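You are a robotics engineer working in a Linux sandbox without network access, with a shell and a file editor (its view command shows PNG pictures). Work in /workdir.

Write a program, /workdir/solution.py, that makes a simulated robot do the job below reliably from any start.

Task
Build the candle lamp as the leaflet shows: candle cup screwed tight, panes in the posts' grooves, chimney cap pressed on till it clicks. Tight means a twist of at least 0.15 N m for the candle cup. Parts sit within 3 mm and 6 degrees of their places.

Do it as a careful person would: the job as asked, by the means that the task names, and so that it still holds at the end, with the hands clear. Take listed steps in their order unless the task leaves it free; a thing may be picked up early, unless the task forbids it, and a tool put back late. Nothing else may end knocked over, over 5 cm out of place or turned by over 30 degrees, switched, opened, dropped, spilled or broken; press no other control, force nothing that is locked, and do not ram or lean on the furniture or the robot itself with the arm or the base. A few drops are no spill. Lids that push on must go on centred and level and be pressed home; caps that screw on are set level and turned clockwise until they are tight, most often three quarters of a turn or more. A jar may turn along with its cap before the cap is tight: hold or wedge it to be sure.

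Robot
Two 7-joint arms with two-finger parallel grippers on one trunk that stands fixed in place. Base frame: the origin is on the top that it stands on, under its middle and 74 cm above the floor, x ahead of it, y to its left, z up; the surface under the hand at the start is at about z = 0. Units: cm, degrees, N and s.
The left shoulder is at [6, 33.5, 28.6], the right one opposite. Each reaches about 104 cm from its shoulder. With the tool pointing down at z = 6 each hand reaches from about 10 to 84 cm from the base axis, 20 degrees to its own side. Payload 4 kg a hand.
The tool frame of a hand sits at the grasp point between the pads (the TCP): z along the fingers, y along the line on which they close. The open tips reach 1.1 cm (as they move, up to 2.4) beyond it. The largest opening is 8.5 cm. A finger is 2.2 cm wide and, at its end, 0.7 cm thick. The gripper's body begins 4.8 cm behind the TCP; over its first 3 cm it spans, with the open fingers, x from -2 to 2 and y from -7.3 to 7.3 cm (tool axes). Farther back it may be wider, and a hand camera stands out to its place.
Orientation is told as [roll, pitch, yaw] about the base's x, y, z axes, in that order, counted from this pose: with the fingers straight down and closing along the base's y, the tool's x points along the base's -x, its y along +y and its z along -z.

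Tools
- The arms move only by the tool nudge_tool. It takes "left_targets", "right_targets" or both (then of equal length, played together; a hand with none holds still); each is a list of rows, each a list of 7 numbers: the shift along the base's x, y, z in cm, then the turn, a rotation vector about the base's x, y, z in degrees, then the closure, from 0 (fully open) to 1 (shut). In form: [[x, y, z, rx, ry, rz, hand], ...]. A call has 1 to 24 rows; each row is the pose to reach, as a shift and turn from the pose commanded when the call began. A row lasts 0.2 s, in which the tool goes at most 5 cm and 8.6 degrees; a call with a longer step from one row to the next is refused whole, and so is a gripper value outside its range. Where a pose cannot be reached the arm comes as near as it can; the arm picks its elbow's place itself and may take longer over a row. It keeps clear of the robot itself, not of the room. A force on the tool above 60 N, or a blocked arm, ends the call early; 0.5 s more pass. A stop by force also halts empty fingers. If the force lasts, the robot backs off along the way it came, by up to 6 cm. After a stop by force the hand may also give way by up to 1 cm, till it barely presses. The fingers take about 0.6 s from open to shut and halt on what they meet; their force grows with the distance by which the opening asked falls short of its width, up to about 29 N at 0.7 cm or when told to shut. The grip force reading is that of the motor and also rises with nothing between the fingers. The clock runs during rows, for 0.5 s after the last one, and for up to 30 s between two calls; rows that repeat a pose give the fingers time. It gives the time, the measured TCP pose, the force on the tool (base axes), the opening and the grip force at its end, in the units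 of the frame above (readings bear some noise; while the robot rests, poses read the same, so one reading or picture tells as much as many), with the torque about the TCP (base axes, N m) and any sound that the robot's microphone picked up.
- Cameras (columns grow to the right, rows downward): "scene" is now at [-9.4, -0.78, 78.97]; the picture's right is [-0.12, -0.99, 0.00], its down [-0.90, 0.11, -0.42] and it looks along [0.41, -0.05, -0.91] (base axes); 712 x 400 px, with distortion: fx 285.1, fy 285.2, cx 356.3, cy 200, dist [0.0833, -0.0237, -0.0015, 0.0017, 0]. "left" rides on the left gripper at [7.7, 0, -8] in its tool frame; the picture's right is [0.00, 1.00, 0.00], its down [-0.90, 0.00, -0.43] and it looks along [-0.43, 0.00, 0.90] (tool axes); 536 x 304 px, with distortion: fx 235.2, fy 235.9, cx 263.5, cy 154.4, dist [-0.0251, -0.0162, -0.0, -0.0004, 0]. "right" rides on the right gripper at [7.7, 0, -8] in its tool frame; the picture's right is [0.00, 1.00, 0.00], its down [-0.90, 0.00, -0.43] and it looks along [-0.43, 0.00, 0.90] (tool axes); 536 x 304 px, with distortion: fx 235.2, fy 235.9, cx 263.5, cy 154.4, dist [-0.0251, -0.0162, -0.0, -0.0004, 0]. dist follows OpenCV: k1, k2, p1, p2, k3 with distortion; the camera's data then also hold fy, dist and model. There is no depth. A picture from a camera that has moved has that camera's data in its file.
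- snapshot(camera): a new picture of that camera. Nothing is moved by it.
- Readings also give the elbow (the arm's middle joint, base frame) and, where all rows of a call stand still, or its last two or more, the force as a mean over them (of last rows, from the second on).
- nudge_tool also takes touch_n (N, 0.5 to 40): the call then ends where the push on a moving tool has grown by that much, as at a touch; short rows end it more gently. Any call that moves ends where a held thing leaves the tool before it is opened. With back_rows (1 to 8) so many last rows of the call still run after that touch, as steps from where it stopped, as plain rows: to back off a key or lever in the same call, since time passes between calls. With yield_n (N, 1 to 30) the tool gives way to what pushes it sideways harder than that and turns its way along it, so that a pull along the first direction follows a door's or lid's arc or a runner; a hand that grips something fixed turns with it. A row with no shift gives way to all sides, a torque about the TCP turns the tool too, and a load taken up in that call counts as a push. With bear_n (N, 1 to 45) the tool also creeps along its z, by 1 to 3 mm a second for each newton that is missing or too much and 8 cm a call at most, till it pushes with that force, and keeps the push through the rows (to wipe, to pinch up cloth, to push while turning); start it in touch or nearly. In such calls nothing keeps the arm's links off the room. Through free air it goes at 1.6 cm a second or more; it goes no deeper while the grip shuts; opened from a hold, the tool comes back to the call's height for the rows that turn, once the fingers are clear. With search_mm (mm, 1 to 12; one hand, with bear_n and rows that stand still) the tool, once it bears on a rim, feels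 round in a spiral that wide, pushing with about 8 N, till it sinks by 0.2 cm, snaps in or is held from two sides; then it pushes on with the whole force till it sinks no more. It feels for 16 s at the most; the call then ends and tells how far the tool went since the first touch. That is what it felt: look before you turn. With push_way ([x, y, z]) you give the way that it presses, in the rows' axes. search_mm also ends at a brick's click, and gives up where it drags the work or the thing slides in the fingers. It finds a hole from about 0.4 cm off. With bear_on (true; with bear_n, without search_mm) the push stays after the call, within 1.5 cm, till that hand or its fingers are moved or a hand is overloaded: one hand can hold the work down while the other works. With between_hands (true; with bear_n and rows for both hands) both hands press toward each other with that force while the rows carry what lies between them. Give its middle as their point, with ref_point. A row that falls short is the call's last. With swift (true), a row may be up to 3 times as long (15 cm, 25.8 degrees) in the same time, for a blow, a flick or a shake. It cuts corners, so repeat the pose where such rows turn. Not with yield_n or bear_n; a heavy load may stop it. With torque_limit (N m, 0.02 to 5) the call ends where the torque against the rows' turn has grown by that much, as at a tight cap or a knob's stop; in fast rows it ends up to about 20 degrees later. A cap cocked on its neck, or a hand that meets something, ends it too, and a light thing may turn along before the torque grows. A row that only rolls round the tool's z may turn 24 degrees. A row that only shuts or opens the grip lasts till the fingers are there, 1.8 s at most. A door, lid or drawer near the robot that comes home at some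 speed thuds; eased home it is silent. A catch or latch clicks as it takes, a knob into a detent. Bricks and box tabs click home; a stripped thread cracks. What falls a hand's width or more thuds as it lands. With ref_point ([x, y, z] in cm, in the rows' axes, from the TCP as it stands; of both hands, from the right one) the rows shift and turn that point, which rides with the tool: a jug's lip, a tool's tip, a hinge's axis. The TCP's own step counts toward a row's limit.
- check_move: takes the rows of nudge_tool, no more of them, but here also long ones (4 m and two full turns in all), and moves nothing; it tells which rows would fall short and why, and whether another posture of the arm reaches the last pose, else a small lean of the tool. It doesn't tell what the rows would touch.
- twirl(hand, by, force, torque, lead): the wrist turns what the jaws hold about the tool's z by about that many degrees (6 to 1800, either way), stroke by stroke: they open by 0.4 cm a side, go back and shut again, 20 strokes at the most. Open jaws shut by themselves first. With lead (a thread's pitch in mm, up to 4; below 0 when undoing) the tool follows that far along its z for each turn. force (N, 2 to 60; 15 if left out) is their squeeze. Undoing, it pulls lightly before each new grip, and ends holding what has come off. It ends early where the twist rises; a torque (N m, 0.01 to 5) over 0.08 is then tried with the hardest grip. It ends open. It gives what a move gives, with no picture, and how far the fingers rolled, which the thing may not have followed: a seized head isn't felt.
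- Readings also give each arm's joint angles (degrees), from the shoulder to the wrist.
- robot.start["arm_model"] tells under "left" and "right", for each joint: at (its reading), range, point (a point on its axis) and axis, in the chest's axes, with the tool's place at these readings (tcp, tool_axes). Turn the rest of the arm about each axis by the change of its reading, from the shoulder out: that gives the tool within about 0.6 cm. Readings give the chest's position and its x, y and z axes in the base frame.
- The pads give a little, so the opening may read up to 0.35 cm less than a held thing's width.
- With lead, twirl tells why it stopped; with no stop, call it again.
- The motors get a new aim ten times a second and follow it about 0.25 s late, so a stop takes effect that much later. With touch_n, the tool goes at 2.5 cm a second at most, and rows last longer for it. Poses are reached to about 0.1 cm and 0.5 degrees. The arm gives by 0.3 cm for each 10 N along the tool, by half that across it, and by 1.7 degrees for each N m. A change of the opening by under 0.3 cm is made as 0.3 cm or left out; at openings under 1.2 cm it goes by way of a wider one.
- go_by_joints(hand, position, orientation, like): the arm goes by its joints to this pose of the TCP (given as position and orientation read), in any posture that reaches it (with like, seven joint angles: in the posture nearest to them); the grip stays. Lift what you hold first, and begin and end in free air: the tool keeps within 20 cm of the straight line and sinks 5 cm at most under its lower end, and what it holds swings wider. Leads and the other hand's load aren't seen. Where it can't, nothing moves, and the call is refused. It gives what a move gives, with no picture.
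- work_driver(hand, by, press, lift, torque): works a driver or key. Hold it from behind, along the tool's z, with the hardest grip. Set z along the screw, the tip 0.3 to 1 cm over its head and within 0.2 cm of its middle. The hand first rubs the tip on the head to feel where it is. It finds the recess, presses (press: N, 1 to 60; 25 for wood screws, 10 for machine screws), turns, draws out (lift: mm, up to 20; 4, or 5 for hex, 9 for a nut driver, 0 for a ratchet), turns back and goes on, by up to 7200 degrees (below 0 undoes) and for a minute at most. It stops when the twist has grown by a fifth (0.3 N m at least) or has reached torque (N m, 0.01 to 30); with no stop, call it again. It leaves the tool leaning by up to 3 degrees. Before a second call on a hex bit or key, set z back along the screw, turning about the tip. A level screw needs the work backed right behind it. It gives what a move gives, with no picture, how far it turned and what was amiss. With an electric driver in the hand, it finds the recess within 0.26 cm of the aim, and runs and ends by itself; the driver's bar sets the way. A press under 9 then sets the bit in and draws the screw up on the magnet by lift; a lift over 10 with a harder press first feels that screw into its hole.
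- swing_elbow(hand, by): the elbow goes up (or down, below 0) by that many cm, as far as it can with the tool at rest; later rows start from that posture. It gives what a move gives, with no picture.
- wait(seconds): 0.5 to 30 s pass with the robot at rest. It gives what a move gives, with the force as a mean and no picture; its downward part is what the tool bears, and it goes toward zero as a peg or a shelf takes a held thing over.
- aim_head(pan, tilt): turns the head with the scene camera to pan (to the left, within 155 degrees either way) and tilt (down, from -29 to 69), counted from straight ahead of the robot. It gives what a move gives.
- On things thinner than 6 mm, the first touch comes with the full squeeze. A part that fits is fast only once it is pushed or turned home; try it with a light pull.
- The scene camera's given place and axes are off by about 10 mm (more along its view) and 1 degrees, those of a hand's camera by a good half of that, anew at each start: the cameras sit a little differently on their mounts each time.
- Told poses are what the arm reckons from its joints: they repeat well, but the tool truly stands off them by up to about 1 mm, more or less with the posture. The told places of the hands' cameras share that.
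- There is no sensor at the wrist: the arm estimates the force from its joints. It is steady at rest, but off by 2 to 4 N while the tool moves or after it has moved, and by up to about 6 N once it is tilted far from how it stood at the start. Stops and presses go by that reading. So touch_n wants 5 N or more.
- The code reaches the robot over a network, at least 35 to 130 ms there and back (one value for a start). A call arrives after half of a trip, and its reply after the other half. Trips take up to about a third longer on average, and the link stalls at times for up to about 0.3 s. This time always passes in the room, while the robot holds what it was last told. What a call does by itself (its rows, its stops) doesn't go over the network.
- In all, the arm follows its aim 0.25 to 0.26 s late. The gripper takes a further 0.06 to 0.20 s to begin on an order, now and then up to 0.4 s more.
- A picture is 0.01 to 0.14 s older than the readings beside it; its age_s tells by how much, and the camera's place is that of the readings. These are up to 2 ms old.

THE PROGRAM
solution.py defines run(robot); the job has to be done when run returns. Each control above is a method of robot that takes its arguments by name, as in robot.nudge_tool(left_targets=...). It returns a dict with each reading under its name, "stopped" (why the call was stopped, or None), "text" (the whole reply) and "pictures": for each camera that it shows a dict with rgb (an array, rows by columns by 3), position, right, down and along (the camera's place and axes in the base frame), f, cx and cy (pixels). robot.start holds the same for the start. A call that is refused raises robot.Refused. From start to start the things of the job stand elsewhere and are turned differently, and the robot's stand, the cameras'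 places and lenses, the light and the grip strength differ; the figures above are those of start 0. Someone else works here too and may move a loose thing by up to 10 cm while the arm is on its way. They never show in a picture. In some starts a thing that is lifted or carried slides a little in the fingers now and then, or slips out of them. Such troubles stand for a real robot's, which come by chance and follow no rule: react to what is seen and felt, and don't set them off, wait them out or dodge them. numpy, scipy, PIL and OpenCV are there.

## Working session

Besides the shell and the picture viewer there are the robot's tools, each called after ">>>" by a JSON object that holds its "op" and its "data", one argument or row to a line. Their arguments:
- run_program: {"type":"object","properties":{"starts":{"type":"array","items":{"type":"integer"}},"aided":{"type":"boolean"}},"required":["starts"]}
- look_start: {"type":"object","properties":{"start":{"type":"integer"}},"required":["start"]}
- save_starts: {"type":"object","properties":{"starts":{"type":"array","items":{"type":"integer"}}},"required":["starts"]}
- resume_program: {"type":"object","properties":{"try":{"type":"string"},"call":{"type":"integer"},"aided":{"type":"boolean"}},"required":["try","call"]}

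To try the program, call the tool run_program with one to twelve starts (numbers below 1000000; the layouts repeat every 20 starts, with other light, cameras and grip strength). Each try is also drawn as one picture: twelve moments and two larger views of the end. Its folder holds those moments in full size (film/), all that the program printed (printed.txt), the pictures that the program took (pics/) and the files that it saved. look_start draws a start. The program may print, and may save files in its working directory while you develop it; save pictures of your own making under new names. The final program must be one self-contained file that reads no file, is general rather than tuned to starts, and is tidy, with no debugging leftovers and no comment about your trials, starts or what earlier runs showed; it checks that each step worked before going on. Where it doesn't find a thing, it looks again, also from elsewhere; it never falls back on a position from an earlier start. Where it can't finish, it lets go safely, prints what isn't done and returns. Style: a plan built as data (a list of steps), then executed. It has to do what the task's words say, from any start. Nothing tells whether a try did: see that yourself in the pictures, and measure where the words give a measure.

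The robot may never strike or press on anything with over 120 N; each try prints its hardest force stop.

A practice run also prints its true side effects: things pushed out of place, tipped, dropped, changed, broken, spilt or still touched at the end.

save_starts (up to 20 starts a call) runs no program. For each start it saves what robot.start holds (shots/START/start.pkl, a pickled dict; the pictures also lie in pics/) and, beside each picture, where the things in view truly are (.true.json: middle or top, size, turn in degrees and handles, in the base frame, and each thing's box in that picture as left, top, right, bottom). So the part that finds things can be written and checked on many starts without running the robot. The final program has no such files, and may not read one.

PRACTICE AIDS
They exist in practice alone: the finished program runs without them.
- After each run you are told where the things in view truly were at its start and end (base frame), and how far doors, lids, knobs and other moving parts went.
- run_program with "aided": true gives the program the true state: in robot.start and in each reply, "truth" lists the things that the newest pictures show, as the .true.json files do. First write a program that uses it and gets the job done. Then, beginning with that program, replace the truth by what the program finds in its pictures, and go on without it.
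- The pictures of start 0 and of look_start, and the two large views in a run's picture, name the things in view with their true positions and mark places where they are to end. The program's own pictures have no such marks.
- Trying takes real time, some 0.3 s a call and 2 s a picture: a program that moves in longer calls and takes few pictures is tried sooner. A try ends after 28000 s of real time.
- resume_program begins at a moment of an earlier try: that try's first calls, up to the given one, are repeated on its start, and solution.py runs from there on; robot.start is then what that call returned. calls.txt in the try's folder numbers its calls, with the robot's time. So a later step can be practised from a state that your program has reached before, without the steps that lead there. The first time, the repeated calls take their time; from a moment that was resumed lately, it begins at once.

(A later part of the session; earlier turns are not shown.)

```bash
cd /workdir && cat src/g_choose.py src/c_arm.py
```

```text
# ---------------------------------------------------------------- choosing arm and grasp

@dataclass
class Handling:
    """How one kind of part is gripped and put in."""
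    width: float            # across the fingers
    height: float           # of the pinch above the part's bottom
    depth: float            # from the pinch to the finger tips
    spots: list             # x, y and yaw of the pinch on the part
    turns: list             # the turns about its seat in which the part fits
    entry: float            # how far above its seat it can first be blocked
    peek: tuple             # from there, the tool's step aside and up for a look at the seat
    room: float = 2.4       # by how much the fingers open wider than the part
    catch: float = 0.35     # how far below the entry it is surely on its way in
    scatter: tuple = (0.13, 0.08)       # how far the aim at the seat may be off, along and across the fingers


ANY = list(range(0, 360, 20))
QUARTERS = [0, 90, 180, 270]
ROUND = [(0, 0, yaw) for yaw in ANY]
BARS = [(x, y, yaw + back) for x, y, yaw in [(0, 4.15, 0), (0, -4.15, 0), (4.15, 0, 90), (-4.15, 0, 90)]
        for back in (0, 180)]
HANDLING = {
    'dish': Handling(4.4, 0.85, 0.7, ROUND, ANY, 1.3, (0, 3)),
    'cup': Handling(2.7, 2.3, 1.0, ROUND, ANY, 0.8, (0, 3)),
    'candle': Handling(2.0, 3.3, 1.6, ROUND, ANY, 1.3, (0, 3)),
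    'post': Handling(1.8, 10.8, 1.9, [(0, 0, yaw) for yaw in QUARTERS], [0], 1.1, (0, 3.2)),
    'pane': Handling(0.3, 9.4, 1.9, [(0, 0, 0), (0, 0, 180)], [0, 180], 12.6, (0, 3.2), 2.2, 9.0, (0.08, 0.07)),
    'frame': Handling(3.1, 0.85, 0.7, BARS, QUARTERS, 1.1, (-10, 2), 1.8),
    'roof': Handling(3.0, 5.3, 1.2, ROUND, QUARTERS, 0.8, (12, 2)),
    'cap': Handling(4.38, 1.25, 1.05, ROUND, ANY, 1.0, (0, 4)),
}
LEANS = [0, -8, 8, -16, 16, -24, 24, -32, 32, -40]
STROKE_STEP = 8.0
BACK = pose(z=-8)           # from a grasp to the pose from which the part is looked at


def grasps(kind, lean):
    """The tool's poses in the part's frame; the finger tips stay clear of what the part stands on."""
    how, slant = HANDLING[kind], np.radians(abs(lean))
    edge = min(0.6, abs(lean) / 40) if how.height < 2 else 0.0
    depth = min(how.depth, (how.height - 0.15 - (1.1 - edge) * np.sin(slant)) / np.cos(slant))
    x, y, yaw = np.array(how.spots, float).T
    return pose(x, y, how.height, yaw, lean) @ DOWN @ pose(np.sign(lean) * edge, 0, depth - tip_length(how.width))


def peek_pose(how, seat, tool):
    """Where the tool looks at the seat from; it steps aside if the part would hide the seat."""
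    aside, up = how.peek
    toward_part = np.sign((inv(tool) @ seat)[..., 1, 3] + 0.5)
    return shifted(tool @ pose(y=abs(aside) * toward_part), dz=how.entry + up)


def strain(arm, space, opening, poses):
    """How bad it is for the arm to be in all of these poses, one after the other."""
    poses = np.array(poses)
    slack = slack_of(arm.side, poses).min(0)
    gap = space.clearance(poses, hand_balls(opening), table=False).min(0)
    again = sum((norm((poses - T)[..., :3, 3]) < 3) & (norm((poses - T)[..., :3, :3]).max(-1) < 0.4)
                for T in arm.failures + [pose(z=-99)]).max(0)
    stretch = (norm(poses[0][..., :2, 3] - SHOULDER[arm.side][:2]) - 62).clip(0) / 15
    return 4 * again + stretch + (1 - slack) + 30 * (slack < 0) + 1.5 * (1.5 - gap).clip(0) + 10 * (0.2 - gap).clip(0)


@dataclass
class Choice:
    cost: float
    arm: Arm = None
    grasp: np.ndarray = None        # the tool in the part's frame
    turn: np.ndarray = None         # the part in its seat's frame


def choose(bench, part, seat, space, seat_space):
    """The arm, grasp and turn with which the part is best taken from where it is to this seat."""
    how, best = HANDLING[part.kind], Choice(np.inf)
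    turns = pose(yaw=np.array(how.turns, float))
    for lean in LEANS:
        if abs(lean) / 10 > best.cost:
            break
        tools = grasps(part.kind, lean)
        picks, puts = part.at @ tools, seat @ turns[:, None] @ tools
        peeks = peek_pose(how, seat, puts)
        extra = abs(lean) / 10 + 4 * (1.0 - seat_space.clearance(peeks @ inv(tools), part.shape.balls)).clip(0)
        for arm in bench.arms:
            cost = (extra + strain(arm, space, how.width + how.room, [picks, picks @ BACK, shifted(picks, dz=3), shifted(picks, dz=9)])
                    + strain(arm, seat_space, how.width + 1.2, [puts, puts @ BACK, peeks, shifted(puts, dz=how.entry + 1)]))
            turn, grasp = np.unravel_index(cost.argmin(), cost.shape)
            if cost.min() < best.cost:
                best = Choice(cost.min(), arm, tools[grasp], turns[turn])
    return best


def choose_stroke(bench, cup):
    """The arm, and its tool poses in the cup's frame from the start of a clockwise stroke to its end."""
    space, best = bench.space([cup, cup.parent] + bench.all_of('dish')), (np.inf, None, None)
    for lean in LEANS:
        tools = pose(yaw=np.arange(720, -1, -STROKE_STEP)) @ grasps('cup', lean)[0]
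        for arm in bench.arms:
            costs = strain(arm, space, 3.8, [cup.at @ tools, cup.at @ tools @ BACK, shifted(cup.at @ tools, dz=12)])
            costs[1:] += 30 * (np.abs(np.diff(posture(arm.side, cup.at @ tools)[0][:, 6])) > 90)
            for rows in (22, 16, 11, 7):
                worst = np.lib.stride_tricks.sliding_window_view(costs, rows).max(1)
                cost = worst.min() + abs(lean) / 10 + (22 - rows) / 10
                if cost < best[0]:
                    best = (cost, arm, tools[worst.argmin():][:rows])
    return best[1:]


def choose_press(bench, cap):
    """The arm, and its tool pose in the cap's frame, with which the shut finger tips rest on the cap's peak."""
    leans, yaws = np.meshgrid(LEANS[:5], ANY)
    tools = pose(0, 0, 2.15, yaws.ravel(), leans.ravel()) @ DOWN @ pose(z=-tip_length(0))
    space = bench.space([cap, cap.parent])
    costs = np.array([np.abs(leans.ravel()) / 5 + strain(arm, space, 0, [cap.at @ tools, cap.at @ tools @ BACK])
                      + norm((cap.at @ tools - arm.aim)[:, :3]).sum(-1) / 100 for arm in bench.arms])
    which, tool = np.unravel_index(costs.argmin(), costs.shape)
    return bench.arms[which], tools[tool]

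# ---------------------------------------------------------------- the arms

SHOULDER = {'left': np.array([6.0, 33.5, 28.6]), 'right': np.array([6.0, -33.5, 28.6])}
UPPER_ARM, FOREARM, HAND = 42.08, 31.43, 30.95
FULL_OPENING = 8.5
CAMERA = np.array([[6.3, 0.0, -10.0]])       # the middle of a hand's camera and its bracket, in the tool frame


def posture(side, T, swivel=8.0):
    """Joint angles, elbow and wrist for tool poses, with the elbow up and swung a little outward."""
    mirror = np.array([1.0, -1.0 if side == 'left' else 1.0, 1.0])
    R = T[..., :3, :3] * mirror[:, None] * mirror
    reach = T[..., :3, 3] * mirror - HAND * R[..., 2] - SHOULDER['right']
    span = norm(reach)[..., None]
    q4 = np.degrees(np.arccos(np.clip((span[..., 0] ** 2 - UPPER_ARM ** 2 - FOREARM ** 2)
                                      / (2 * UPPER_ARM * FOREARM), -1, 1)))
    ahead = reach / span
    up = unit([0, 0, 1.0] - ahead[..., 2:] * ahead)
    along = np.minimum((span ** 2 + UPPER_ARM ** 2 - FOREARM ** 2) / (2 * span), UPPER_ARM)
    swing = np.cos(np.radians(swivel)) * up + np.sin(np.radians(swivel)) * np.cross(ahead, up)
    elbow = along * ahead + np.sqrt(UPPER_ARM ** 2 - along ** 2) * swing
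    q1 = np.degrees(np.arctan2(elbow[..., 1], elbow[..., 0]))
    q2 = np.degrees(np.arccos(np.clip(elbow[..., 2] / UPPER_ARM, -1, 1)))
    backward = np.abs(wrap(q1 - np.degrees(np.arctan2(reach[..., 1], reach[..., 0])))) > 100
    q1, q2 = np.where(backward, wrap(q1 + 180), q1), np.where(backward, -q2, q2)
    upper = pose(yaw=q1, pitch=q2)[..., :3, :3]
    fore = np.einsum('...ij,...i->...j', upper, reach - elbow)
    q3 = -np.degrees(np.arctan2(fore[..., 1], fore[..., 0]))
    W = np.swapaxes(upper @ pose(yaw=-q3, pitch=q4)[..., :3, :3], -1, -2) @ R * [-1, -1, 1]
    q5 = -np.degrees(np.arctan2(W[..., 1, 2], W[..., 0, 2]))
    q6 = np.degrees(np.arccos(np.clip(W[..., 2, 2], -1, 1)))
    q7 = -np.degrees(np.arctan2(W[..., 2, 1], -W[..., 2, 0]))
    return (np.stack([q1, q2, q3, q4, q5, q6, q7], -1),
            (elbow + SHOULDER['right']) * mirror, (reach + SHOULDER['right']) * mirror)


def links(T, elbow, wrist):
    """Points along the forearm and the hand."""
    share = np.linspace(0, 1, 5)[:, None]
    elbow, wrist, tcp = elbow[..., None, :], wrist[..., None, :], T[..., None, :3, 3]
    return np.concatenate([elbow + share * (wrist - elbow), wrist + share[1:] * (tcp - wrist)], -2)


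def slack_of(side, T):
    """How much the arm keeps of a comfortable distance from its joints' ends and the other arm's shoulder.

    1 is all of it, below 0 none.
    """
    q, elbow, wrist = posture(side, T)
    low, low_ease = np.array([[-165, -115, -165, 14, -125, 12, -166], [20, 15, 20, 16, 40, 20, 25]])
    high, high_ease = np.array([[165, 115, 165, 143.5, 125, 114, 166], [20, 15, 20, 5, 40, 10, 25]])
    apart = np.concatenate([links(T, elbow, wrist), carry(T, CAMERA)], -2) - SHOULDER[side] * [1, -1, 1]
    apart[..., 2] = np.minimum(apart[..., 2] + 6, 0)
    joints = np.minimum((q - low) / low_ease, (high - q) / high_ease).min(-1)
    return np.minimum(np.minimum(joints, (norm(apart).min(-1) - 13) / 3), 1.0)


def tip_length(opening):
    """How far the finger tips stand beyond the TCP."""
    return -3.27 + np.sqrt(5.712 ** 2 - (opening / 2 - 0.49) ** 2)


def between(A, B, step=4.8, turn=8.3, yaw_laps=0):
    """Poses from A (left out) to B in even steps; yaw_laps adds whole turns about the vertical."""
    a, b = unpose(A @ DOWN), unpose(B @ DOWN)
    change = np.r_[b[:3] - a[:3], wrap(b[3:] - a[3:]) + [360 * yaw_laps, 0, 0]]
    count = max(1, int(np.ceil(max(norm(change[:3]) / step, norm(change[3:]) / turn) - 1e-6)))
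    return list(pose(*(a + np.arange(1, count + 1)[:, None] / count * change).T) @ DOWN)


class Arm:
    """One arm: its readings, the pose last commanded, and what it holds."""

    def __init__(self, robot, side):
        self.robot, self.side = robot, side
        self.mount = Part('mount', np.eye(4))   # how its camera's true pose differs from the told one
        self.held = None                        # the part in the fingers
        self.pinch = None                       # where in the tool frame they took hold of it
        self.failures = []                      # tool poses that it has not reached or that did not work
        self.sounds = []
        self.read(robot.start)
        self.aim = self.at.copy()
        self.opening = self.width

    def read(self, reply):
        roll, pitch, yaw = reply[self.side + '_orientation']
        self.at = pose(*reply[self.side + '_position'], yaw, pitch, roll) @ DOWN
        self.width = reply[self.side + '_grip_width']
        self.force = np.array(reply[self.side + '_contact_force'], float)
        self.twist = reply[self.side + '_wrist_torque'][2]
        self.joints = np.array(reply[self.side + '_joint angles'], float)
        self.elbow = np.array(reply[self.side + '_elbow'], float)
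        if reply.get('heard'):
            self.sounds.append(str(reply['heard']))

    def play(self, poses, **options):
        """Runs through the poses, one a row. Gives None, or 'touch', 'short' or 'stop' if it ended early."""
        poses = [T for A, B in zip([self.aim, *poses], poses) for T in between(A, B, 4.95, 8.5)]
        closure = float(np.clip(1 - self.opening / FULL_OPENING, 0, 1))
        while poses:
            rows, turned, last = [], 0.0, self.aim
            for T in poses[:24]:
                turned += norm(turn_between(last, T))
                if turned > 175:
                    break
                rows.append([*map(float, np.r_[T[:3, 3] - self.aim[:3, 3], turn_between(self.aim, T)]), closure])
                last = T
            reply = self.robot.nudge_tool(**{self.side + '_targets': rows}, **options)
            self.read(reply)
            if reply['stopped'] and "on the row's line" in reply['stopped']:
                way = last[:3, 3] - self.aim[:3, 3]
                got = (self.at[:3, 3] - self.aim[:3, 3]) @ way / max(way @ way, 1e-9)
                self.aim = shifted(self.aim, *(got * way))
                if norm((self.at - self.aim)[:3, 3]) > 0.25:        # the hand has given way
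                    self.aim = self.at.copy()
                return 'touch'
            if reply['stopped'] or any('out of reach' in key for key in reply):
                self.aim = self.at.copy()
                if self.held and 'left the tool' in (reply['stopped'] or ''):
                    raise Slipped('the %s slipped out' % self.held.kind)
                return 'stop' if reply['stopped'] else 'short'
            self.aim, poses = last, poses[len(rows):]
        return None

    def move(self, T, step=4.8, settle=0, **options):
        return self.play(between(self.aim, T, step) + [T] * settle, **options)

    def rise(self, dz, step=4.8, **options):
        return self.move(shifted(self.aim, dz=dz), step, **options)

    def grip(self, opening):
        self.opening = opening
        return self.play([self.aim])

    def true_up(self):
        """In free air: makes up for any gap between the pose commanded and the one that the arm rests in."""
        goal = self.aim
        for rested in (False, True):
            if norm((self.at - goal)[:3, 3]) > 0.2 or norm(turn_between(self.at, goal)) > 0.8:
                print('   true up', rested, (self.at - goal)[:3, 3], turn_between(self.at, goal)) #DEV
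                self.aim = self.at.copy() if rested else goal
                self.move(goal)

    def raise_elbow(self):
        """Turning the hand swings the elbow aside; this puts it back up."""
        sunk = posture(self.side, self.aim)[1][2] - self.elbow[2]
        if sunk > 2.5:
            self.read(self.robot.swing_elbow(hand=self.side, by=float(sunk)))

    def look(self):
        picture = self.robot.snapshot(camera=self.side)['pictures'][self.side]
        return View(picture, self.mount, (self.at, self.width))

    def jump(self, T):
        """Goes by the joints, which also gives the arm its usual posture."""
        x, y, z, yaw, pitch, roll = map(float, unpose(T @ DOWN))
        try:
            reply = self.robot.go_by_joints(hand=self.side, position=[x, y, z], orientation=[roll, pitch, yaw],
                                            like=[float(q) for q in posture(self.side, T)[0]])
        except self.robot.Refused:
            return False
        self.read(reply)
        arrived = not reply['stopped'] and norm(self.at[:3, 3] - T[:3, 3]) < 0.4
        self.aim = T.copy() if arrived else self.at.copy()
        return arrived
```

```bash
cd /workdir && cat src/d_space.py src/f_bench.py src/a_geom.py
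```

```text
# ---------------------------------------------------------------- free space and travel

CELL = 0.5
TALLEST = 26.5      # the height of the leaflets
MAP_X, MAP_Y = np.meshgrid(np.arange(-25, 75, CELL), np.arange(-100, 100, CELL), indexing='ij')


def body_heights():
    """The robot's own mast and arm columns as a height map."""
    heights = np.zeros(MAP_X.shape)
    heights[np.hypot(MAP_X - 1, MAP_Y) < 6.5] = 12
    heights[(MAP_X < 9) & (MAP_X > -12) & (np.abs(MAP_Y) < 3.5)] = 14
    pole = (MAP_X < 4) & (MAP_X > -12) & (np.abs(MAP_Y) < 2.5)
    heights[pole] = 14 + 5 * (4 - MAP_X[pole])
    for shoulder in SHOULDER.values():
        heights[np.hypot(MAP_X - shoulder[0], MAP_Y - shoulder[1]) < 5.2] = 36
    return heights


def heights_of(things):
    heights = np.zeros(MAP_X.shape)
    for thing in things:
        for corners in thing.shape.corners:
            points = carry(thing.at, corners)
            cells = np.rint((points[:, 1::-1] - [MAP_Y[0, 0], MAP_X[0, 0]]) / CELL * 16).astype(np.int32)
            outline = cv2.fillConvexPoly(np.zeros(MAP_X.shape, np.uint8), cv2.convexHull(cells), 1, shift=4)
            heights = np.maximum(heights, outline * points[:, 2].max())
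    return heights


def hand_balls(opening):
    """Balls (x, y, z, radius) in the tool frame that cover fingers, gripper, camera and wrist."""
    y, tip = opening / 2, tip_length(opening)
    pivot = np.array([0, 5.2 + 0.08 * opening, -6.6 - 0.2 * opening, 1.6])
    knuckle = np.array([0, y + 2.1, tip - 5.5, 1.4])
    half = [(x, y + 0.35, tip - 0.4, 0.4) for x in (-0.7, 0, 0.7)]
    half += [(x, y + 0.68, tip - back, 0.7) for x in (-0.45, 0.45) for back in (1.3, 2.4, 3.6)]
    half += [knuckle, (knuckle + pivot) / 2, pivot, (0, 1.6, -6.8, 2), (0, 2.2, -8.5, 2.1),
             (7.9, 1.2, -9.9, 1.9), (6.2, 2.5, -15.2, 2)]
    middle = [(-4.3, 0, -9.6, 1.9), (5.3, 0, -11.5, 1), (0, 0, -12, 4.2), (0, 0, -16, 4), (0, 0, -20, 4),
              (0, 0, -25, 4.6), (0, 0, -31, 5)]
    return np.vstack([half, np.array(half) * [1, -1, 1, 1], middle])


class Space:
    """Distances to what stands on the table, from a map of its heights."""

    def __init__(self, heights):
        heights = np.ceil(np.minimum(heights, 60) * 2) / 2
        heights = np.where(heights > 22, np.ceil(heights / 3) * 3, heights)
        self.levels = np.unique(heights[heights > 0])
        self.gaps = np.stack([cv2.distanceTransform((heights < level).astype(np.uint8), cv2.DIST_L2, 5)
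                              for level in self.levels], -1) * CELL - CELL / 2

    def clearance(self, T, balls, table=True):
        """The smallest gap between the balls, riding with each tool pose, and the table or anything on it."""
        points = carry(T, balls[:, :3])
        i = np.clip(np.rint((points[..., 0] - MAP_X[0, 0]) / CELL).astype(int), 0, MAP_X.shape[0] - 1)
        j = np.clip(np.rint((points[..., 1] - MAP_Y[0, 0]) / CELL).astype(int), 0, MAP_X.shape[1] - 1)
        beside, above = self.gaps[i, j], (points[..., 2:] - self.levels).astype(np.float32)
        gap = np.where(beside > 0, np.hypot(beside, np.maximum(above, 0)), np.maximum(above, -1)).min(-1)
        gap = np.where(table | (balls[:, 3] > 1), np.minimum(gap, points[..., 2]), gap)
        return (gap - balls[:, 3]).min(-1)


def routes(start, goal, height, side):
    """Ways from start to goal that rise to this height, cross over and come down.

    At the end of its reach the arm cannot rise far, so there some of the ways slant toward its shoulder.
    """
    inward = [SHOULDER[side][:2] - T[:2, 3] for T in (start, goal)]
    for slant in (0, 0.5) if max(map(norm, inward)) > 62 else (0,):
        up, over = (shifted(T, *(unit(way) * slant * rise * (norm(way) > 62)), rise) if rise > 0.5 else T
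                    for T, way in zip((start, goal), inward) for rise in [height - T[2, 3]])
        first = [] if up is start else between(start, up) + [up]
        last = [] if over is goal else [over] + between(over, goal)
        chord = (over - up)[:2, 3]
        across = unit(np.array([-chord[1], chord[0]]))
        for laps in (0, -1, 1):
            for bulge in (0, 7, -7, 15, -15) if norm(chord) > 4 else (0,):
                middle = np.array(between(up, over, 4.8 / (1 + 3.2 * abs(bulge) / max(norm(chord), 1)), yaw_laps=laps))
                share = np.arange(1, len(middle) + 1) / len(middle)
                middle[:, :2, 3] += bulge * np.sin(np.pi * share)[:, None] * across
                yield np.array(first + list(middle) + last), len(first), len(first) + len(middle)


def balls_of(arm, slide=0.0):
    """Balls in the tool frame that cover the hand and what it holds, once that has slid down by so much."""
    balls = hand_balls(max(arm.opening, arm.width))
    if arm.held:
        load, where = arm.held.shape.balls, inv(arm.at) @ shifted(arm.held.at, dz=-slide)
        balls = np.vstack([balls, np.c_[carry(where, load[:, :3]), load[:, 3]]])
    return balls


def best_route(arm, goal, space):
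    """The shortest of the ways that keep clear of everything and within the joints' limits, and its slack."""
    best, balls, sagging = (np.inf, None), balls_of(arm), balls_of(arm, 1.5)
    ends = min(space.clearance(np.array([arm.aim, goal]), balls).min(), 2.0)
    lowest = min(arm.aim[2, 3], goal[2, 3])
    for height in np.arange(lowest, max(arm.aim[2, 3], goal[2, 3], 42) + 1, 3.0):
        for path, begin, end in routes(arm.aim, goal, height, arm.side):
            if len(path) * 0.02 > best[0]:
                continue
            rolls = np.r_[arm.joints[6], posture(arm.side, path)[0][:, 6]]
            slack = slack_of(arm.side, path).min() - (np.abs(np.diff(rolls)).max() > 120) * 5
            lacks = np.r_[0.0, 2.5 - space.clearance(path[begin:end - 1], sagging),
                          ends - 0.1 - space.clearance(np.r_[path[:begin], path[end - 1:]], balls)]
            cost = lacks.max() + 3 * max(0.0, -slack) + len(path) * 0.02
            if cost < best[0]:
                best = (cost, path, slack)
    return best[1:]


def make_room(other, arm, path, space):
    """Moves the other arm to its own side if this path comes near it."""
    busy = links(path[::2], *posture(arm.side, path[::2])[1:]).reshape(-1, 3)

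    def distance(T):
        return norm(links(T, *posture(other.side, T)[1:])[..., None, :] - busy).min((-1, -2))

    if distance(other.aim) > 22:
        return
    outward = 1 if other.side == 'left' else -1
    bearing = outward * np.arange(10, 131, 15.0)
    x, y, _ = SHOULDER[other.side]
    spots = pose(x + 30 * np.cos(np.radians(bearing)), y + 30 * np.sin(np.radians(bearing)), 38, bearing + 180) @ DOWN
    merit = np.minimum(distance(spots), 30) - 0.02 * np.abs(bearing)
    if merit.max() > distance(other.aim) + 2:
        travel(other, spots[merit.argmax()], space)


def travel(arm, goal, space, other=None):
    """Takes the tool, and what it holds, to the goal through free air."""
    path, slack = best_route(arm, goal, space)
    if other is not None:
        make_room(other, arm, path, space)
    start, ended = arm.aim, 'short'
    if slack > -0.3:
        ended = arm.play([*path, goal])
    if ended is None:
        arm.raise_elbow()
        return arm.true_up()
    if ended == 'short':
        height = 27 - min(0.0, (carry(arm.aim, balls_of(arm)[:, :3])[:, 2] - arm.aim[2, 3]).min())
        arm.rise(max(0.0, height - arm.aim[2, 3]))
        for above in (height, height - 4, height - 8):
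            if arm.at[2, 3] > height - 6 and arm.jump(shifted(goal, dz=max(0.0, above - goal[2, 3]))):
                if arm.move(goal, settle=1) is None:
                    return
    arm.failures += [start, goal]
    raise Trouble('the %s arm does not get through' % arm.side)


# ---------------------------------------------------------------- what is known of the table

SURVEY_HEIGHT = 31.5
ROSETTE = [(0, 0, -110), (0, 0, 0), (0, 0, 110)]        # ahead, to the arm's own side, roll of the hand
AROUND = [(-11, 13, 100), (-8, 30, 0), (12, 24, -100), (14, 4, -20)]
FARTHER = [(18, 14, 110), (-20, 2, 0), (-22, 20, -90), (4, 36, 90), (20, 30, 0), (0, 14, -110)]


class Bench:
    """The arms, the parts as last seen, and the heights of everything else."""

    def __init__(self, robot):
        self.robot = robot
        self.arms = [Arm(robot, side) for side in SHOULDER]
        self.things = []
        self.just_found = None              # a part that has only now been found again
        self.doubted = None                 # a part that is to be seated once more
        self.wound = 0.0                    # how far the cup has been turned on its stud
        self.clutter = np.full(MAP_X.shape, TALLEST)
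        self.middle = np.array([29.0, 0.0])

    def all_of(self, kind):
        return [thing for thing in self.things if thing.kind == kind]

    @property
    def foot(self):
        return self.all_of('foot')[0]

    def clicked(self):
        return any(word in sound for arm in self.arms for sound in arm.sounds for word in ('snap', 'click'))

    def space(self, without=()):
        standing = [thing for thing in self.things
                    if thing not in without and not any(thing.rides_on(arm) for arm in self.arms)]
        return Space(np.max([self.clutter, body_heights(), heights_of(standing)], 0))

    def go(self, arm, goal):
        travel(arm, goal, self.space(), next(other for other in self.arms if other is not arm))

    def tour(self, arm, middle, spots):
        """Pictures from high above, taken at these spots around a point."""
        outward, shoulder, views = 1 if arm.side == 'left' else -1, SHOULDER[arm.side][:2], []
        for ahead, aside, roll in spots:
            way = middle + [ahead, outward * aside] - shoulder
            if norm(way) < 72 or (ahead, aside) == (0, 0):
                x, y = shoulder + unit(way) * np.clip(norm(way), 20, 58)
                bearing = np.degrees(np.arctan2(way[1], way[0]))
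                arm.opening = arm.opening if arm.held else 0.0
                self.go(arm, pose(min(x, 50), y, SURVEY_HEIGHT, bearing + 180 + outward * roll) @ DOWN)
                views.append(arm.look())
        return views

    def region(self):
        return (MAP_X > -2) & (MAP_X < 60) & (np.abs(MAP_Y - self.middle[1]) < 48)

    def find_kit(self):
        """Takes the foot, as the head sees it, for the middle of the kit; failing that, the point between the hands."""
        view = View(self.robot.start['pictures']['scene'], Part('mount', np.eye(4)))
        measure_table([view])
        feet = find([view], 'foot', [], (MAP_X > 0) & (MAP_X < 56), 1.0)
        self.middle[1] = feet[0].at[1, 3] if feet else np.mean([arm.at[1, 3] for arm in self.arms])

    def survey(self):
        """Finds every part, how the cameras sit, and what else is in the way."""
        self.find_kit()
        views = []
        for spots in (ROSETTE + AROUND, FARTHER):
            for arm in self.arms:
                views += self.tour(arm, self.middle, spots)
            self.take_stock(views)
            missing = [kind for kind in LOOKS if not self.all_of(kind)]
            if not missing:
                self.clutter = clutter_heights(views, self.things)
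                return
        raise Trouble('cannot find the ' + ', '.join(missing))

    def take_stock(self, views):
        measure_table(views)
        things = []
        for kind in ('foot', 'frame'):
            things += [Part(kind, where) for where, _ in candidates(views, kind, things, self.region(), 1)]
        calibrate(views, things)
        cameras = {arm.mount: [0.6] * 6 for arm in self.arms}
        fit(views, things, cameras | {plate: on_table(plate.kind, 0.3) for plate in things}, search=False)
        things = []
        for kind in LOOKS:
            things += find(views, kind, things, self.region())
        self.things = things
        for part in self.all_of('post'):
            turn_post(views, things, part)
            fit(views, things, {part: [0.05, 0.05, 0, 1, 0, 0]}, search=False)
        firm = [thing for thing in things if thing.kind in ('foot', 'frame', 'post rack')]
        fit(views, things, cameras | {thing: on_table(thing.kind, 0.3) for thing in firm}, search=False)
        for part in self.all_of('pane'):
            fit(views, things, {part: [0.06, 0.05, 0, 0.5, 0, 1.5]}, search=False)

    def find_again(self, part):
        """Looks for a part that is not where it was: around its old place first, then all over the kit."""
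        print('  looking again for',part.kind) #DEV
        group = [thing for thing in self.things if thing.rides_on(part)]
        others = [thing for thing in self.things if thing not in group]
        old = part.at[:2, 3]
        nearer = sorted(self.arms, key=lambda arm: abs(norm(old - SHOULDER[arm.side][:2]) - 40) + 100 * bool(arm.held))
        views = []
        for arm, middle, spots in [(nearer[0], old, ROSETTE)] + [(arm, self.middle, ROSETTE + AROUND)
                                                                 for arm in nearer if not arm.held]:
            views += self.tour(arm, middle, spots)
            if relocate(views, part, others, group, self.region()):
                self.just_found = part
                return
        raise Trouble('cannot find the %s again' % part.kind)
"""Builds the candle lamp: dish, cup, candle, posts, panes, top frame, roof and chimney cap.

Lengths are in cm and angles in degrees. A pose is a 4 x 4 matrix in the robot's base frame.
"""
from contextlib import suppress
from dataclasses import dataclass, replace
from functools import cached_property
from itertools import islice

import cv2
import numpy as np
from scipy.optimize import least_squares, linear_sum_assignment
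from scipy.spatial.transform import Rotation


class Trouble(Exception):
    """A step did not go as planned."""


class Slipped(Trouble):
    """The held part has left the fingers."""


# ---------------------------------------------------------------- poses

def pose(x=0.0, y=0.0, z=0.0, yaw=0.0, pitch=0.0, roll=0.0):
    """The pose, or array of poses, with this place and these turns about z, y and x."""
    x, y, z, yaw, pitch, roll = np.broadcast_arrays(x, y, z, yaw, pitch, roll)
    angles = np.stack([yaw, pitch, roll], -1).reshape(-1, 3)
    out = np.zeros(x.shape + (4, 4))
    out[..., :3, :3] = Rotation.from_euler('ZYX', angles, degrees=True).as_matrix().reshape(x.shape + (3, 3))
    out[..., :, 3] = np.stack([x, y, z, np.ones(x.shape)], -1)
    return out


def unpose(T):
    """x, y, z, yaw, pitch and roll of a pose."""
    return np.r_[T[:3, 3], Rotation.from_matrix(T[:3, :3]).as_euler('ZYX', degrees=True)]


def shifted(T, dx=0.0, dy=0.0, dz=0.0):
    return pose(dx, dy, dz) @ T


def carry(T, points):
    """Points given in the frame T (or in each of several), in the frame that T is given in."""
    return points @ np.swapaxes(T[..., :3, :3], -1, -2) + T[..., None, :3, 3]


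def wrap(angle, period=360.0):
    return (angle + period / 2) % period - period / 2


def norm(v):
    return np.linalg.norm(v, axis=-1)


def unit(v):
    return v / np.maximum(norm(v), 1e-9)[..., None]


def turn_between(A, B):
    return Rotation.from_matrix(B[:3, :3] @ A[:3, :3].T).as_rotvec(degrees=True)


def tilt_of(T):
    return np.degrees(np.arccos(np.clip(T[2, 2], -1, 1)))


inv = np.linalg.inv
DOWN = np.diag([-1.0, 1.0, -1.0, 1.0])      # the tool's axes with the fingers straight down
```

```bash
cd /workdir && cat src/b1_shapes.py src/b2_view.py; cat dev/py4.py; cat dev/rec.py; cat dev/ed.py
```

```text
# ---------------------------------------------------------------- the parts' shapes

UP = np.array([0.0, 0.0, 1.0])


def ring(width, depth, z, corner=0.0, at=(0.0, 0.0)):
    """The outline of a rectangle with round corners, anticlockwise."""
    count = 1 if corner == 0 else 8 if 2 * corner > width - 1e-6 else 3
    angle = (np.arange(4 * count) + 0.5) * np.pi / 2 / count
    way = np.c_[np.cos(angle), np.sin(angle)]
    xy = np.sign(way) * [width / 2 - corner, depth / 2 - corner] + way * corner / np.cos(np.pi / 4 / count)
    return np.c_[xy + at, np.full(len(xy), z)]


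def circle(diameter, z):
    return ring(diameter, diameter, z, diameter / 2)


class Shape:
    """Convex solids, which hide things, and points on their edges, which are looked for in pictures."""

    def __init__(self, spacing=0.4):
        self.spacing, self.solids, self.corners = spacing, [], []
        self.edges = np.zeros((0, 14))      # point, direction, two face normals, outline only, bright side

    def edge(self, a, b, face, other_face, outline=False, bright=0):
        count = max(1, round(norm(b - a) / self.spacing))
        points = a + (b - a) * (np.arange(count)[:, None] + 0.5) / count
        rest = np.r_[unit(b - a), face, other_face, outline, bright]
        self.edges = np.vstack([self.edges, np.c_[points, np.tile(rest, (count, 1))]])
        return self

    def solid(self, low, high, edges='low high side', bright=0, hollow=False):
        """The solid between two outlines; bright is 1 if its top is brighter than what is next to it."""
        sides = unit(np.cross(np.roll(low, -1, 0) - low, high - low))
        normals = np.vstack([sides, UP, -UP])
        if not hollow:
            self.solids.append(np.c_[normals, (normals * np.vstack([low, high[0], low[0]])).sum(1)])
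        self.corners.append(np.vstack([low, high]))
        for i, side in enumerate(sides):
            after = (i + 1) % len(low)
            if 'low' in edges:
                self.edge(low[i], low[after], side, -UP)
            if 'high' in edges:
                self.edge(high[i], high[after], side, UP, bright=bright)
            if 'side' in edges:
                self.edge(low[i], high[i], side, sides[i - 1], outline=len(low) > 4)
        return self

    def block(self, width, depth, low, high, corner=0.0, at=(0.0, 0.0), **options):
        return self.solid(ring(width, depth, low, corner, at), ring(width, depth, high, corner, at), **options)

    def cylinder(self, diameter, low, high, **options):
        return self.solid(circle(diameter, low), circle(diameter, high), **options)

    @cached_property
    def balls(self):
        """Small balls (x, y, z, radius) spread over the edges."""
        points = np.vstack([self.edges[::5, :3]] + [corners[::1 + len(corners) // 16] for corners in self.corners])
        return np.c_[points, np.full(len(points), 0.1)]

    def hole(self, outline, bright=-1):
        for a, b in zip(outline, np.roll(outline, -1, 0)):
            self.edge(a, b, UP, UP, bright=bright)
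        return self


CORNERS = 4.1 * np.array([(-1, -1), (1, -1), (1, 1), (-1, 1)])      # a post at the n-th is turned by n quarters
RACKED = {'post rack': ('post', pose([-7.5, -2.5, 2.5, 7.5], [-2, 2, -2, 2], 1.3)),
          'pane rack': ('pane', pose([-7.5, -2.5, 2.5, 7.5], 0, 1.2, 90))}


def make_shapes():
    foot = Shape().block(11.4, 11.4, 0, 2.0, 0.5, edges='high', bright=1).cylinder(0.6, 2.0, 3.3, edges='')
    frame = Shape().block(11.4, 11.4, 0, 1.2, 0.5, edges='high', bright=1).hole(ring(5.2, 5.2, 1.2))
    for corner in CORNERS:
        foot.hole(ring(1, 1, 2.0, at=corner))
        frame.hole(ring(1.12, 1.12, 1.2, at=corner))
    post = Shape().block(1.8, 1.8, 1.1, 12.6, bright=1)
    post.block(0.9, 0.9, 0, 1.1, edges='low side').block(1, 1, 12.6, 13.6, edges='high side', bright=1)
    for out in np.eye(3)[:2]:
        for side in (-1, 1):
            lip = 0.9 * out + 0.21 * side * np.cross(UP, out)
            post.edge(lip + 1.1 * UP, lip + 12.6 * UP, out, out, bright=-side)
    ends = Shape(0.8).block(1.8, 1.8, 1.1, 12.6, edges='side')      # a post with the weight on its ends' edges
    ends.spacing = 0.15
    ends.block(1.8, 1.8, 1.1, 12.6, edges='low high').block(1, 1, 12.6, 13.6, edges='high side')
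    roof = Shape().block(12.4, 12.4, 0.8, 1.12, edges='high').cylinder(2.98, 3.7, 6.6, edges='high side')
    roof.solid(ring(12.4, 12.4, 1.12), ring(3.4, 3.4, 3.7), edges='side high')
    cap = Shape().cylinder(3.4, 0, 1.2, edges='low side').cylinder(4.38, 1.2, 1.3, edges='high')
    cap.solid(circle(4.38, 1.3), circle(0.6, 2.15), edges='side')
    dish = Shape().solid(circle(4.35, 0), circle(4.5, 0.9), edges='low high', hollow=True)
    dish.cylinder(4.3, 0, 0.2, edges='').hole(circle(4.14, 0.9), 0).hole(circle(0.72, 0.2)[::2], 0)
    cup = Shape().cylinder(1.6, 0, 1.6, edges='low side').cylinder(2.7, 1.6, 3.0).hole(circle(2.07, 3.0))
    pads = Shape(0.1).hole(carry(pose(1.1, 0, 0.3, pitch=90), ring(3.36, 1.15, 0)), bright=0)
    return {'pads': pads, 'foot': foot, 'frame': frame, 'post': post, 'post ends': ends, 'roof': roof, 'cap': cap,
            'dish': dish, 'cup': cup, 'candle': Shape().cylinder(2.0, 0, 4.52), 'pane': Shape().block(7.1, 0.3, 0, 11.3),
            'post rack': Shape(0.6).block(19, 7.5, 0, 2.4, 0.5, edges='low high'),
            'pane rack': Shape(0.6).block(20, 9, 0, 2.8, 0.5, edges='low high')}


SHAPES = make_shapes()


class Part:
    """A thing with a pose: in the base frame, or in that of the part or arm that carries it."""

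    def __init__(self, kind, local, parent=None, shape=None):
        self.kind, self.shape, self.local, self.parent = kind, SHAPES.get(kind, shape), local, parent
        self.dips = [[], [], [], []]        # of a post: how dark a line each of its faces has shown

    @property
    def at(self):
        return self.local if self.parent is None else self.parent.at @ self.local

    def hand_to(self, parent):
        self.local, self.parent = self.at if parent is None else inv(parent.at) @ self.at, parent

    def rides_on(self, other):
        return self is other or self.parent is other or isinstance(self.parent, Part) and self.parent.rides_on(other)


# ---------------------------------------------------------------- pictures and fitting shapes to them

def finger_shape(opening):
    """Boxes in the tool frame that cover the fingers as the hand's camera sees them."""
    y, tip, hand = opening / 2, tip_length(opening), Shape()
    for s in (-1, 1):
        hand.solid(ring(2.4, 1.5, tip - 3.9, at=(0, s * (y + 0.7))), ring(2.4, 0.9, tip + 0.1, at=(0, s * (y + 0.4))), '')
        hand.solid(ring(4.0, 8.0, -7.5, at=(0, s * 4.2)), ring(3.2, 3.0, tip - 3.6, at=(0, s * (y + 1.4))), '')
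    return hand


def tones_of(colours, table):
    """Brightness, redness and yellowness against the table's colour; shade is warmer than full light."""
    ratio = np.log((colours.clip(0) + 6) / (table + 6))
    mix = np.array([[1 / 3, 1, 0], [1 / 3, -1, 1], [1 / 3, 0, -1]]) + np.array([0, 0.06, 0.11]) / 3
    return (ratio @ mix).astype(np.float32)


class View:
    """A picture with its camera; mount is the part that stands for the error of the camera's told pose."""

    def __init__(self, picture, mount, hand=None):
        self.rgb, self.mount = picture['rgb'], mount
        self.hand = hand                        # the tool's pose and the opening, for a hand's camera
        self.lens = np.array([picture['f'], picture.get('fy', picture['f'])]), np.array([picture['cx'], picture['cy']])
        self.bend = np.array(picture.get('dist', np.zeros(5)), float)
        self.told = np.eye(4)
        axes = np.array([picture['right'], picture['down'], picture['along']], float).T
        self.told[:3, :3], self.told[:3, 3] = Rotation.from_matrix(axes).as_matrix(), picture['position']
        self.fingers = [] if hand is None else [Part('fingers', hand[0], shape=finger_shape(hand[1]))]

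    @property
    def at(self):
        return self.told @ self.mount.local

    def pixels(self, points, frame=np.eye(4)):
        """Where points given in that frame show; those behind or far beside the camera fall outside."""
        q = carry(inv(self.at) @ frame, points)
        xy = np.clip(q[..., :2] / np.maximum(q[..., 2:], 1e-3), -1.7, 1.7)
        x, y = xy[..., 0], xy[..., 1]
        k1, k2, p1, p2, k3 = self.bend
        r = np.minimum(x * x + y * y, 3.0)
        scale = 1 + r * (k1 + r * (k2 + r * k3))
        bent = np.stack([x * scale + 2 * p1 * x * y + p2 * (r + 2 * x * x),
                         y * scale + 2 * p2 * x * y + p1 * (r + 2 * y * y)], -1)
        return bent * self.lens[0] + self.lens[1]

    def inside(self, uv, margin=2):
        return ((uv > margin) & (uv < np.array(self.rgb.shape[1::-1]) - 1 - margin)).all(-1)

    def colours(self, uv, image=None):
        image = self.rgb.astype(np.float32) if image is None else image
        grid = uv.reshape(-1, uv.shape[-2], 2).astype(np.float32)
        out = cv2.remap(image, grid, None, cv2.INTER_CUBIC, borderMode=cv2.BORDER_REPLICATE)
        return out.reshape(uv.shape[:-1] + image.shape[2:])

    def sees(self, points, things):
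        """Which of the points are in the picture and not hidden by the fingers or the things."""
        seen = self.inside(self.pixels(points))
        for thing in things + self.fingers:
            index = np.flatnonzero(seen)
            back = inv(thing.at)
            start, eye = carry(back, points[index]), (back @ self.at)[:3, 3]
            for planes in thing.shape.solids if len(index) else ():
                depth = planes[:, 3] - 0.03 - start @ planes[:, :3].T
                rate = (eye - start) @ planes[:, :3].T
                share = depth / np.where(np.abs(rate) < 1e-9, 1e-9, rate)
                enter = np.where(rate < 0, share, 0).max(1)
                leave = np.where(rate >= 0, share, 1).min(1)
                seen[index[enter < leave]] = False
        return seen

    def covered_by(self, things):
        """The pixels in which these things or the fingers show."""
        mask = np.zeros(self.rgb.shape[:2], np.uint8)
        for thing in things + self.fingers:
            for corners in thing.shape.corners:
                if thing in self.fingers or carry(inv(self.at) @ thing.at, corners)[:, 2].min() > 1:
                    cv2.fillConvexPoly(mask, cv2.convexHull(np.rint(self.pixels(corners, thing.at)).astype(np.int32)), 1)
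        return mask > 0

    def from_above(self, image, z, hidden):
        """The image laid on the map at this height, and the cells that it shows."""
        uv = self.pixels(np.stack([MAP_X, MAP_Y, np.full(MAP_X.shape, z)], -1))
        return self.colours(uv, image), self.inside(uv) & (self.colours(uv, hidden.astype(np.float32)) < 0.1)

    @cached_property
    def tones(self):
        return tones_of(cv2.GaussianBlur(self.rgb.astype(np.float32), (0, 0), 0.7), self.mount.table)

    def visible_edges(self, part, things):
        edges, frame = part.shape.edges, part.at
        sight = unit((inv(frame) @ self.at)[:3, 3] - edges[:, :3])
        front, other = (edges[:, 6:9] * sight).sum(1) > 0, (edges[:, 9:12] * sight).sum(1) > 0
        keep = np.where(edges[:, 12] > 0, front != other, front | other)
        edges = edges[keep & (np.abs((edges[:, 3:6] * sight).sum(1)) < 0.985)]
        return edges[self.sees(carry(frame, edges[:, :3]), things)]

    def steps_near(self, edges, frame, reach):
        """For each edge point: its pixel, its normal, and the offsets and strengths of colour steps along that."""
        uv = self.pixels(edges[:, :3], frame)
        along = unit(self.pixels(edges[:, :3] + 0.01 * edges[:, 3:6], frame) - uv)
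        normal = np.c_[along[:, 1], -along[:, 0]]
        offsets = np.arange(-np.ceil(reach) - 2, np.ceil(reach) + 2.1, 0.5)
        line = uv[:, None] + offsets[:, None] * normal[:, None]
        strip = self.colours(np.stack([line + k * along[:, None] for k in (-1, 0, 1)])).mean(0)
        change = (strip[:, 3:] + strip[:, 2:-1] - strip[:, 1:-2] - strip[:, :-3]) / 2
        size = norm(change)
        left, middle, right = size[:, :-2], size[:, 1:-1], size[:, 2:]
        where = offsets[2:-3] + 0.25 + 0.25 * (left - right) / np.minimum(left - 2 * middle + right, -1e-6)
        contrast = middle / (norm(strip[:, 2:-3] + strip[:, 3:-2]) / 2 + 40)
        wrong_way = change[:, 1:-1].sum(-1) * edges[:, 13:] < 0
        strength = np.clip((contrast - 0.02) / 0.1, 0, 1) * (middle >= left) * (middle > right)
        strength = strength * np.where(wrong_way, 0.1, 1) * self.inside(line[:, 2:-3], 1)
        best = np.argsort(-strength * (1 + contrast), 1)[:, :3 + int(reach) // 2]
        return uv, normal, np.take_along_axis(where, best, 1), np.take_along_axis(strength, best, 1)


def agreement(moves, offsets, strengths, blur):
    """How well each colour step agrees with its edge point, once that has moved so far along its normal."""
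    return strengths * np.exp(-0.5 * ((offsets - moves[..., None]) / blur) ** 2)


def fit(views, things, free, search=True, parts=None):
    """Moves the free parts until their edges lie on those in the views, and gives the share that then does.

    free maps a part to how unsure its pose is: along its own x, y and z, and in yaw, pitch and roll.
    """
    parts = parts or [thing for thing in things if any(thing.rides_on(moved) for moved in free)]
    first = {part: part.local for part in free}
    axes = [(part, k, doubt[k]) for part, doubt in free.items() for k in range(6) if doubt[k]]
    random = np.random.default_rng(0)

    def put(x):
        change = {part: np.zeros(6) for part in free}
        for (part, k, doubt), value in zip(axes, x):
            change[part][k] = doubt * value
        for part in free:
            part.local = first[part] @ pose(*change[part])

    x, share = np.zeros(len(axes)), 0.0
    for spread in (1.0, 0.3, 0, 0) if search else (0, 0):
        groups = [(view, part, view.visible_edges(part, things)) for view in views for part in parts]
        groups += [(view, Part('pads', view.hand[0]), SHAPES['pads'].edges)
                   for view in views if view.mount in free and view.hand[1] < 0.05]
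        groups = [group for group in groups if len(group[2])]
        if not groups:
            return 0.0
        spots = []
        for nudge in np.vstack([0.01 * np.eye(len(x)), 0 * x]):
            put(x + nudge)
            spots.append(np.vstack([view.pixels(edges[:, :3], part.at) for view, part, edges in groups]))
        rates = (np.array(spots[:-1]) - spots[-1]) / 0.01
        reach = float(np.clip(2.2 * spread * np.percentile(np.sqrt((rates ** 2).sum((0, 2)) / 2), 80), 3, 24))
        found = [view.steps_near(edges, part.at, reach) for view, part, edges in groups]
        _, normals, offsets, strengths = (np.concatenate(column) for column in zip(*found))
        J = (rates * normals).sum(-1).T
        weight = min(1.0, 60 / len(J))
        tries = np.zeros((1, len(x)))
        if spread:
            tries = random.normal(size=(1200, len(x))) * spread * random.uniform(0.2, 1.3, (1200, 1))
            some = slice(None, None, 1 + len(J) // 250)
            merit = agreement(tries @ J[some].T, offsets[some], strengths[some], max(1.2, reach / 8)).max(-1).mean(-1)
            tries = np.vstack([tries[np.argsort(-merit)[:10]], 0 * x])
        for blur in (1.5, 1.2, 0.9, 0.7, 0.6, 0.6):
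            match = agreement(tries @ J.T, offsets, strengths, blur)
            match = weight * match / (match.sum(-1, keepdims=True) + 0.1) / 0.35 ** 2
            stiffness = np.einsum('tn,ni,nj->tij', match.sum(-1), J, J) + np.eye(len(x))
            tries = np.linalg.solve(stiffness, ((match * offsets).sum(-1) @ J - x)[..., None])[..., 0]
        shares = agreement(tries @ J.T, offsets, strengths, 0.7).max(-1).mean(-1)
        best = (shares - 0.004 * ((x + tries) ** 2).sum(1)).argmax()
        x, share = x + tries[best], shares[best]
        put(x)
    return float(share)


def fit_from(starts, view, things, part, doubt, lead=0.03, enough=1.0, parts=None):
    """Fits one part from each of these changes of its pose, and keeps the best outcome; the first has a lead."""
    first, best = part.local, (-1.0, None)
    for number, start in enumerate(starts):
        if best[0] < enough:
            part.local = first @ start
            share = fit([view], things, {part: doubt}, parts=parts) - lead * (number > 0)
            best = max(best, (share, part.local), key=lambda outcome: outcome[0])
    share, part.local = best
    return share
from pr import *
def pane_end(view,pane,pen=.3,least=.3):
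    eye=(inv(pane.at)@view.at)[0,3]; shifts=np.linspace(-2,2,201)
    x,y=np.meshgrid(np.sign(eye)*3.5+shifts,[-.45,0,.45])
    yellow=tones_of(view.colours(view.pixels(np.stack([x,y,0*x],-1),pane.at)),view.mount.table)[...,1:].sum(-1)
    ridge=yellow[1]-(yellow[0]+yellow[2])/2
    k=shifts[70:131]; ker=np.sign(k*eye)*np.exp(-(k/.35)**2)
    merit=np.convolve(ridge,ker/ker.clip(0).sum(),'valid')-pen*np.abs(shifts[30:-30])
    i=merit.argmax()
    return (shifts[30+i] if merit[i]>least and abs(eye)>4.3 else 0.0), merit[i], np.sign(eye)
R=[]
for o in O:
    if o['peek']:
        v,P,p,pinch=setup(o); fit([v],P,{pinch:[0,.05,0,0,0,.3]}); e=err(o,p); f=ferr(o,P); d,m,sg=pane_end(v,p)
        dx=(Rof(o).T@p.at[:3,0])[0]*d
        if abs(e[0]+dx)>.2 or m<.36: print(o['run'],o['call'],o['n'],'lean %.0f'%lean(o),e,o['truth']['tilt'],'d %.2f merit %.2f'%(dx,m))
        if o['n']==1 and o['truth']['tilt']<2 and abs(f[0])<.5 and not(o['run'].endswith('70') and o['call']>230): R.append([e[0]-f[0],dx])
R=np.array(R)
for n,c in dict(none=0*R[:,1],full=R[:,1],shr=.8*R[:,1]*np.exp(-(R[:,1]/.3)**2),shr2=R[:,1]*np.exp(-(R[:,1]/.3)**2),shr3=.9*R[:,1]*np.exp(-(R[:,1]/.35)**4)).items():
    x=R[:,0]+c; print(n,x.mean().round(3),x.std().round(3),np.sort(x)[[0,1,2,3,-4,-3,-2,-1]])

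# ---- development only
import pickle, time, sys
np.set_printoptions(precision=2, suppress=True, linewidth=220)
class Recorder:
    def __init__(s, robot):
        s._r = robot; s.start = robot.start; s.Refused = robot.Refused; s.log = []; s.last = dict(robot.start); s.tag = ''; s.truth = robot.start.get('truth')
        s.log.append(dict(kind='start', reply=s._pack(robot.start)))
    def _pack(s, rep):
        rep = dict(rep)
        if rep.get('pictures'):
            rep['pictures'] = {k: dict(v, rgb=cv2.imencode('.png', v['rgb'])[1]) for k, v in rep['pictures'].items()}
        rep.pop('text', None); rep.pop('arm_model', None)
        return rep
    def __getattr__(s, name):
        f = getattr(s._r, name)
        def call(**kw):
            rep = f(**kw)
            if name != 'snapshot' and name != 'check_move': s.last = rep
            if rep.get('truth'): s.truth = rep['truth']
            s.log.append(dict(kind=name, args=kw, reply=s._pack(rep), tag=s.tag, t=s.last.get('t')))
            for k in rep:
                if 'out of reach' in k: print('   [short]', len(s.log) - 1, k[:5], rep[k])
            if rep.get('stopped') and "row's line" not in rep['stopped']: print('   [stop]', len(s.log) - 1, rep['stopped'])
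            if rep.get('heard'): print('   [heard]', len(s.log) - 1, rep['heard'])
            if name == 'go_by_joints': print('   [jump]', len(s.log) - 1, kw['hand'], np.array(kw['position']))
            return rep
        return call
    def save(s): pickle.dump(s.log, open('log.pkl', 'wb'))
_OUT = open('out.txt', 'w'); _print = print
def print(*a, **k): _print(*a, **k, file=_OUT, flush=True)
_fit = fit; FITS = []
def fit(views, things, free, search=True, parts=None):
    def state(): return [(t.kind, t.at.copy()) for t in things]
    before = state(); share = _fit(views, things, free, search, parts)
    if len(views) == 1 and REC and views[0].hand is not None and REC[0].tag:
        moved = [i for i, t in enumerate(things) if (t in parts if parts else any(t.rides_on(m) for m in free))]
        n = max(i for i, e in enumerate(REC[0].log) if e['kind'] == 'snapshot')
        FITS.append(dict(call=n, tag=REC[0].tag, free=[p.kind for p in free], moved=moved, before=before, after=state(), mount=views[0].mount.local.copy(), table=views[0].mount.table, share=share))
    return share
REC = []
_init = Recorder.__init__
def _init2(s, robot): _init(s, robot); REC.append(s)
Recorder.__init__ = _init2
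def _save(s): pickle.dump(s.log, open('log.pkl', 'wb')); pickle.dump(FITS, open('fits.pkl', 'wb'))
Recorder.save = _save
def sub(p,a,b):
    p='/workdir/src/'+p; s=open(p).read(); assert s.count(a)==1,(p,a,s.count(a)); open(p,'w').write(s.replace(a,b))
def cut(p,a,b,new):
    p='/workdir/src/'+p; s=open(p).read(); i=s.index(a); j=s.index(b,i) if b else len(s); open(p,'w').write(s[:i]+new+s[j:])
```

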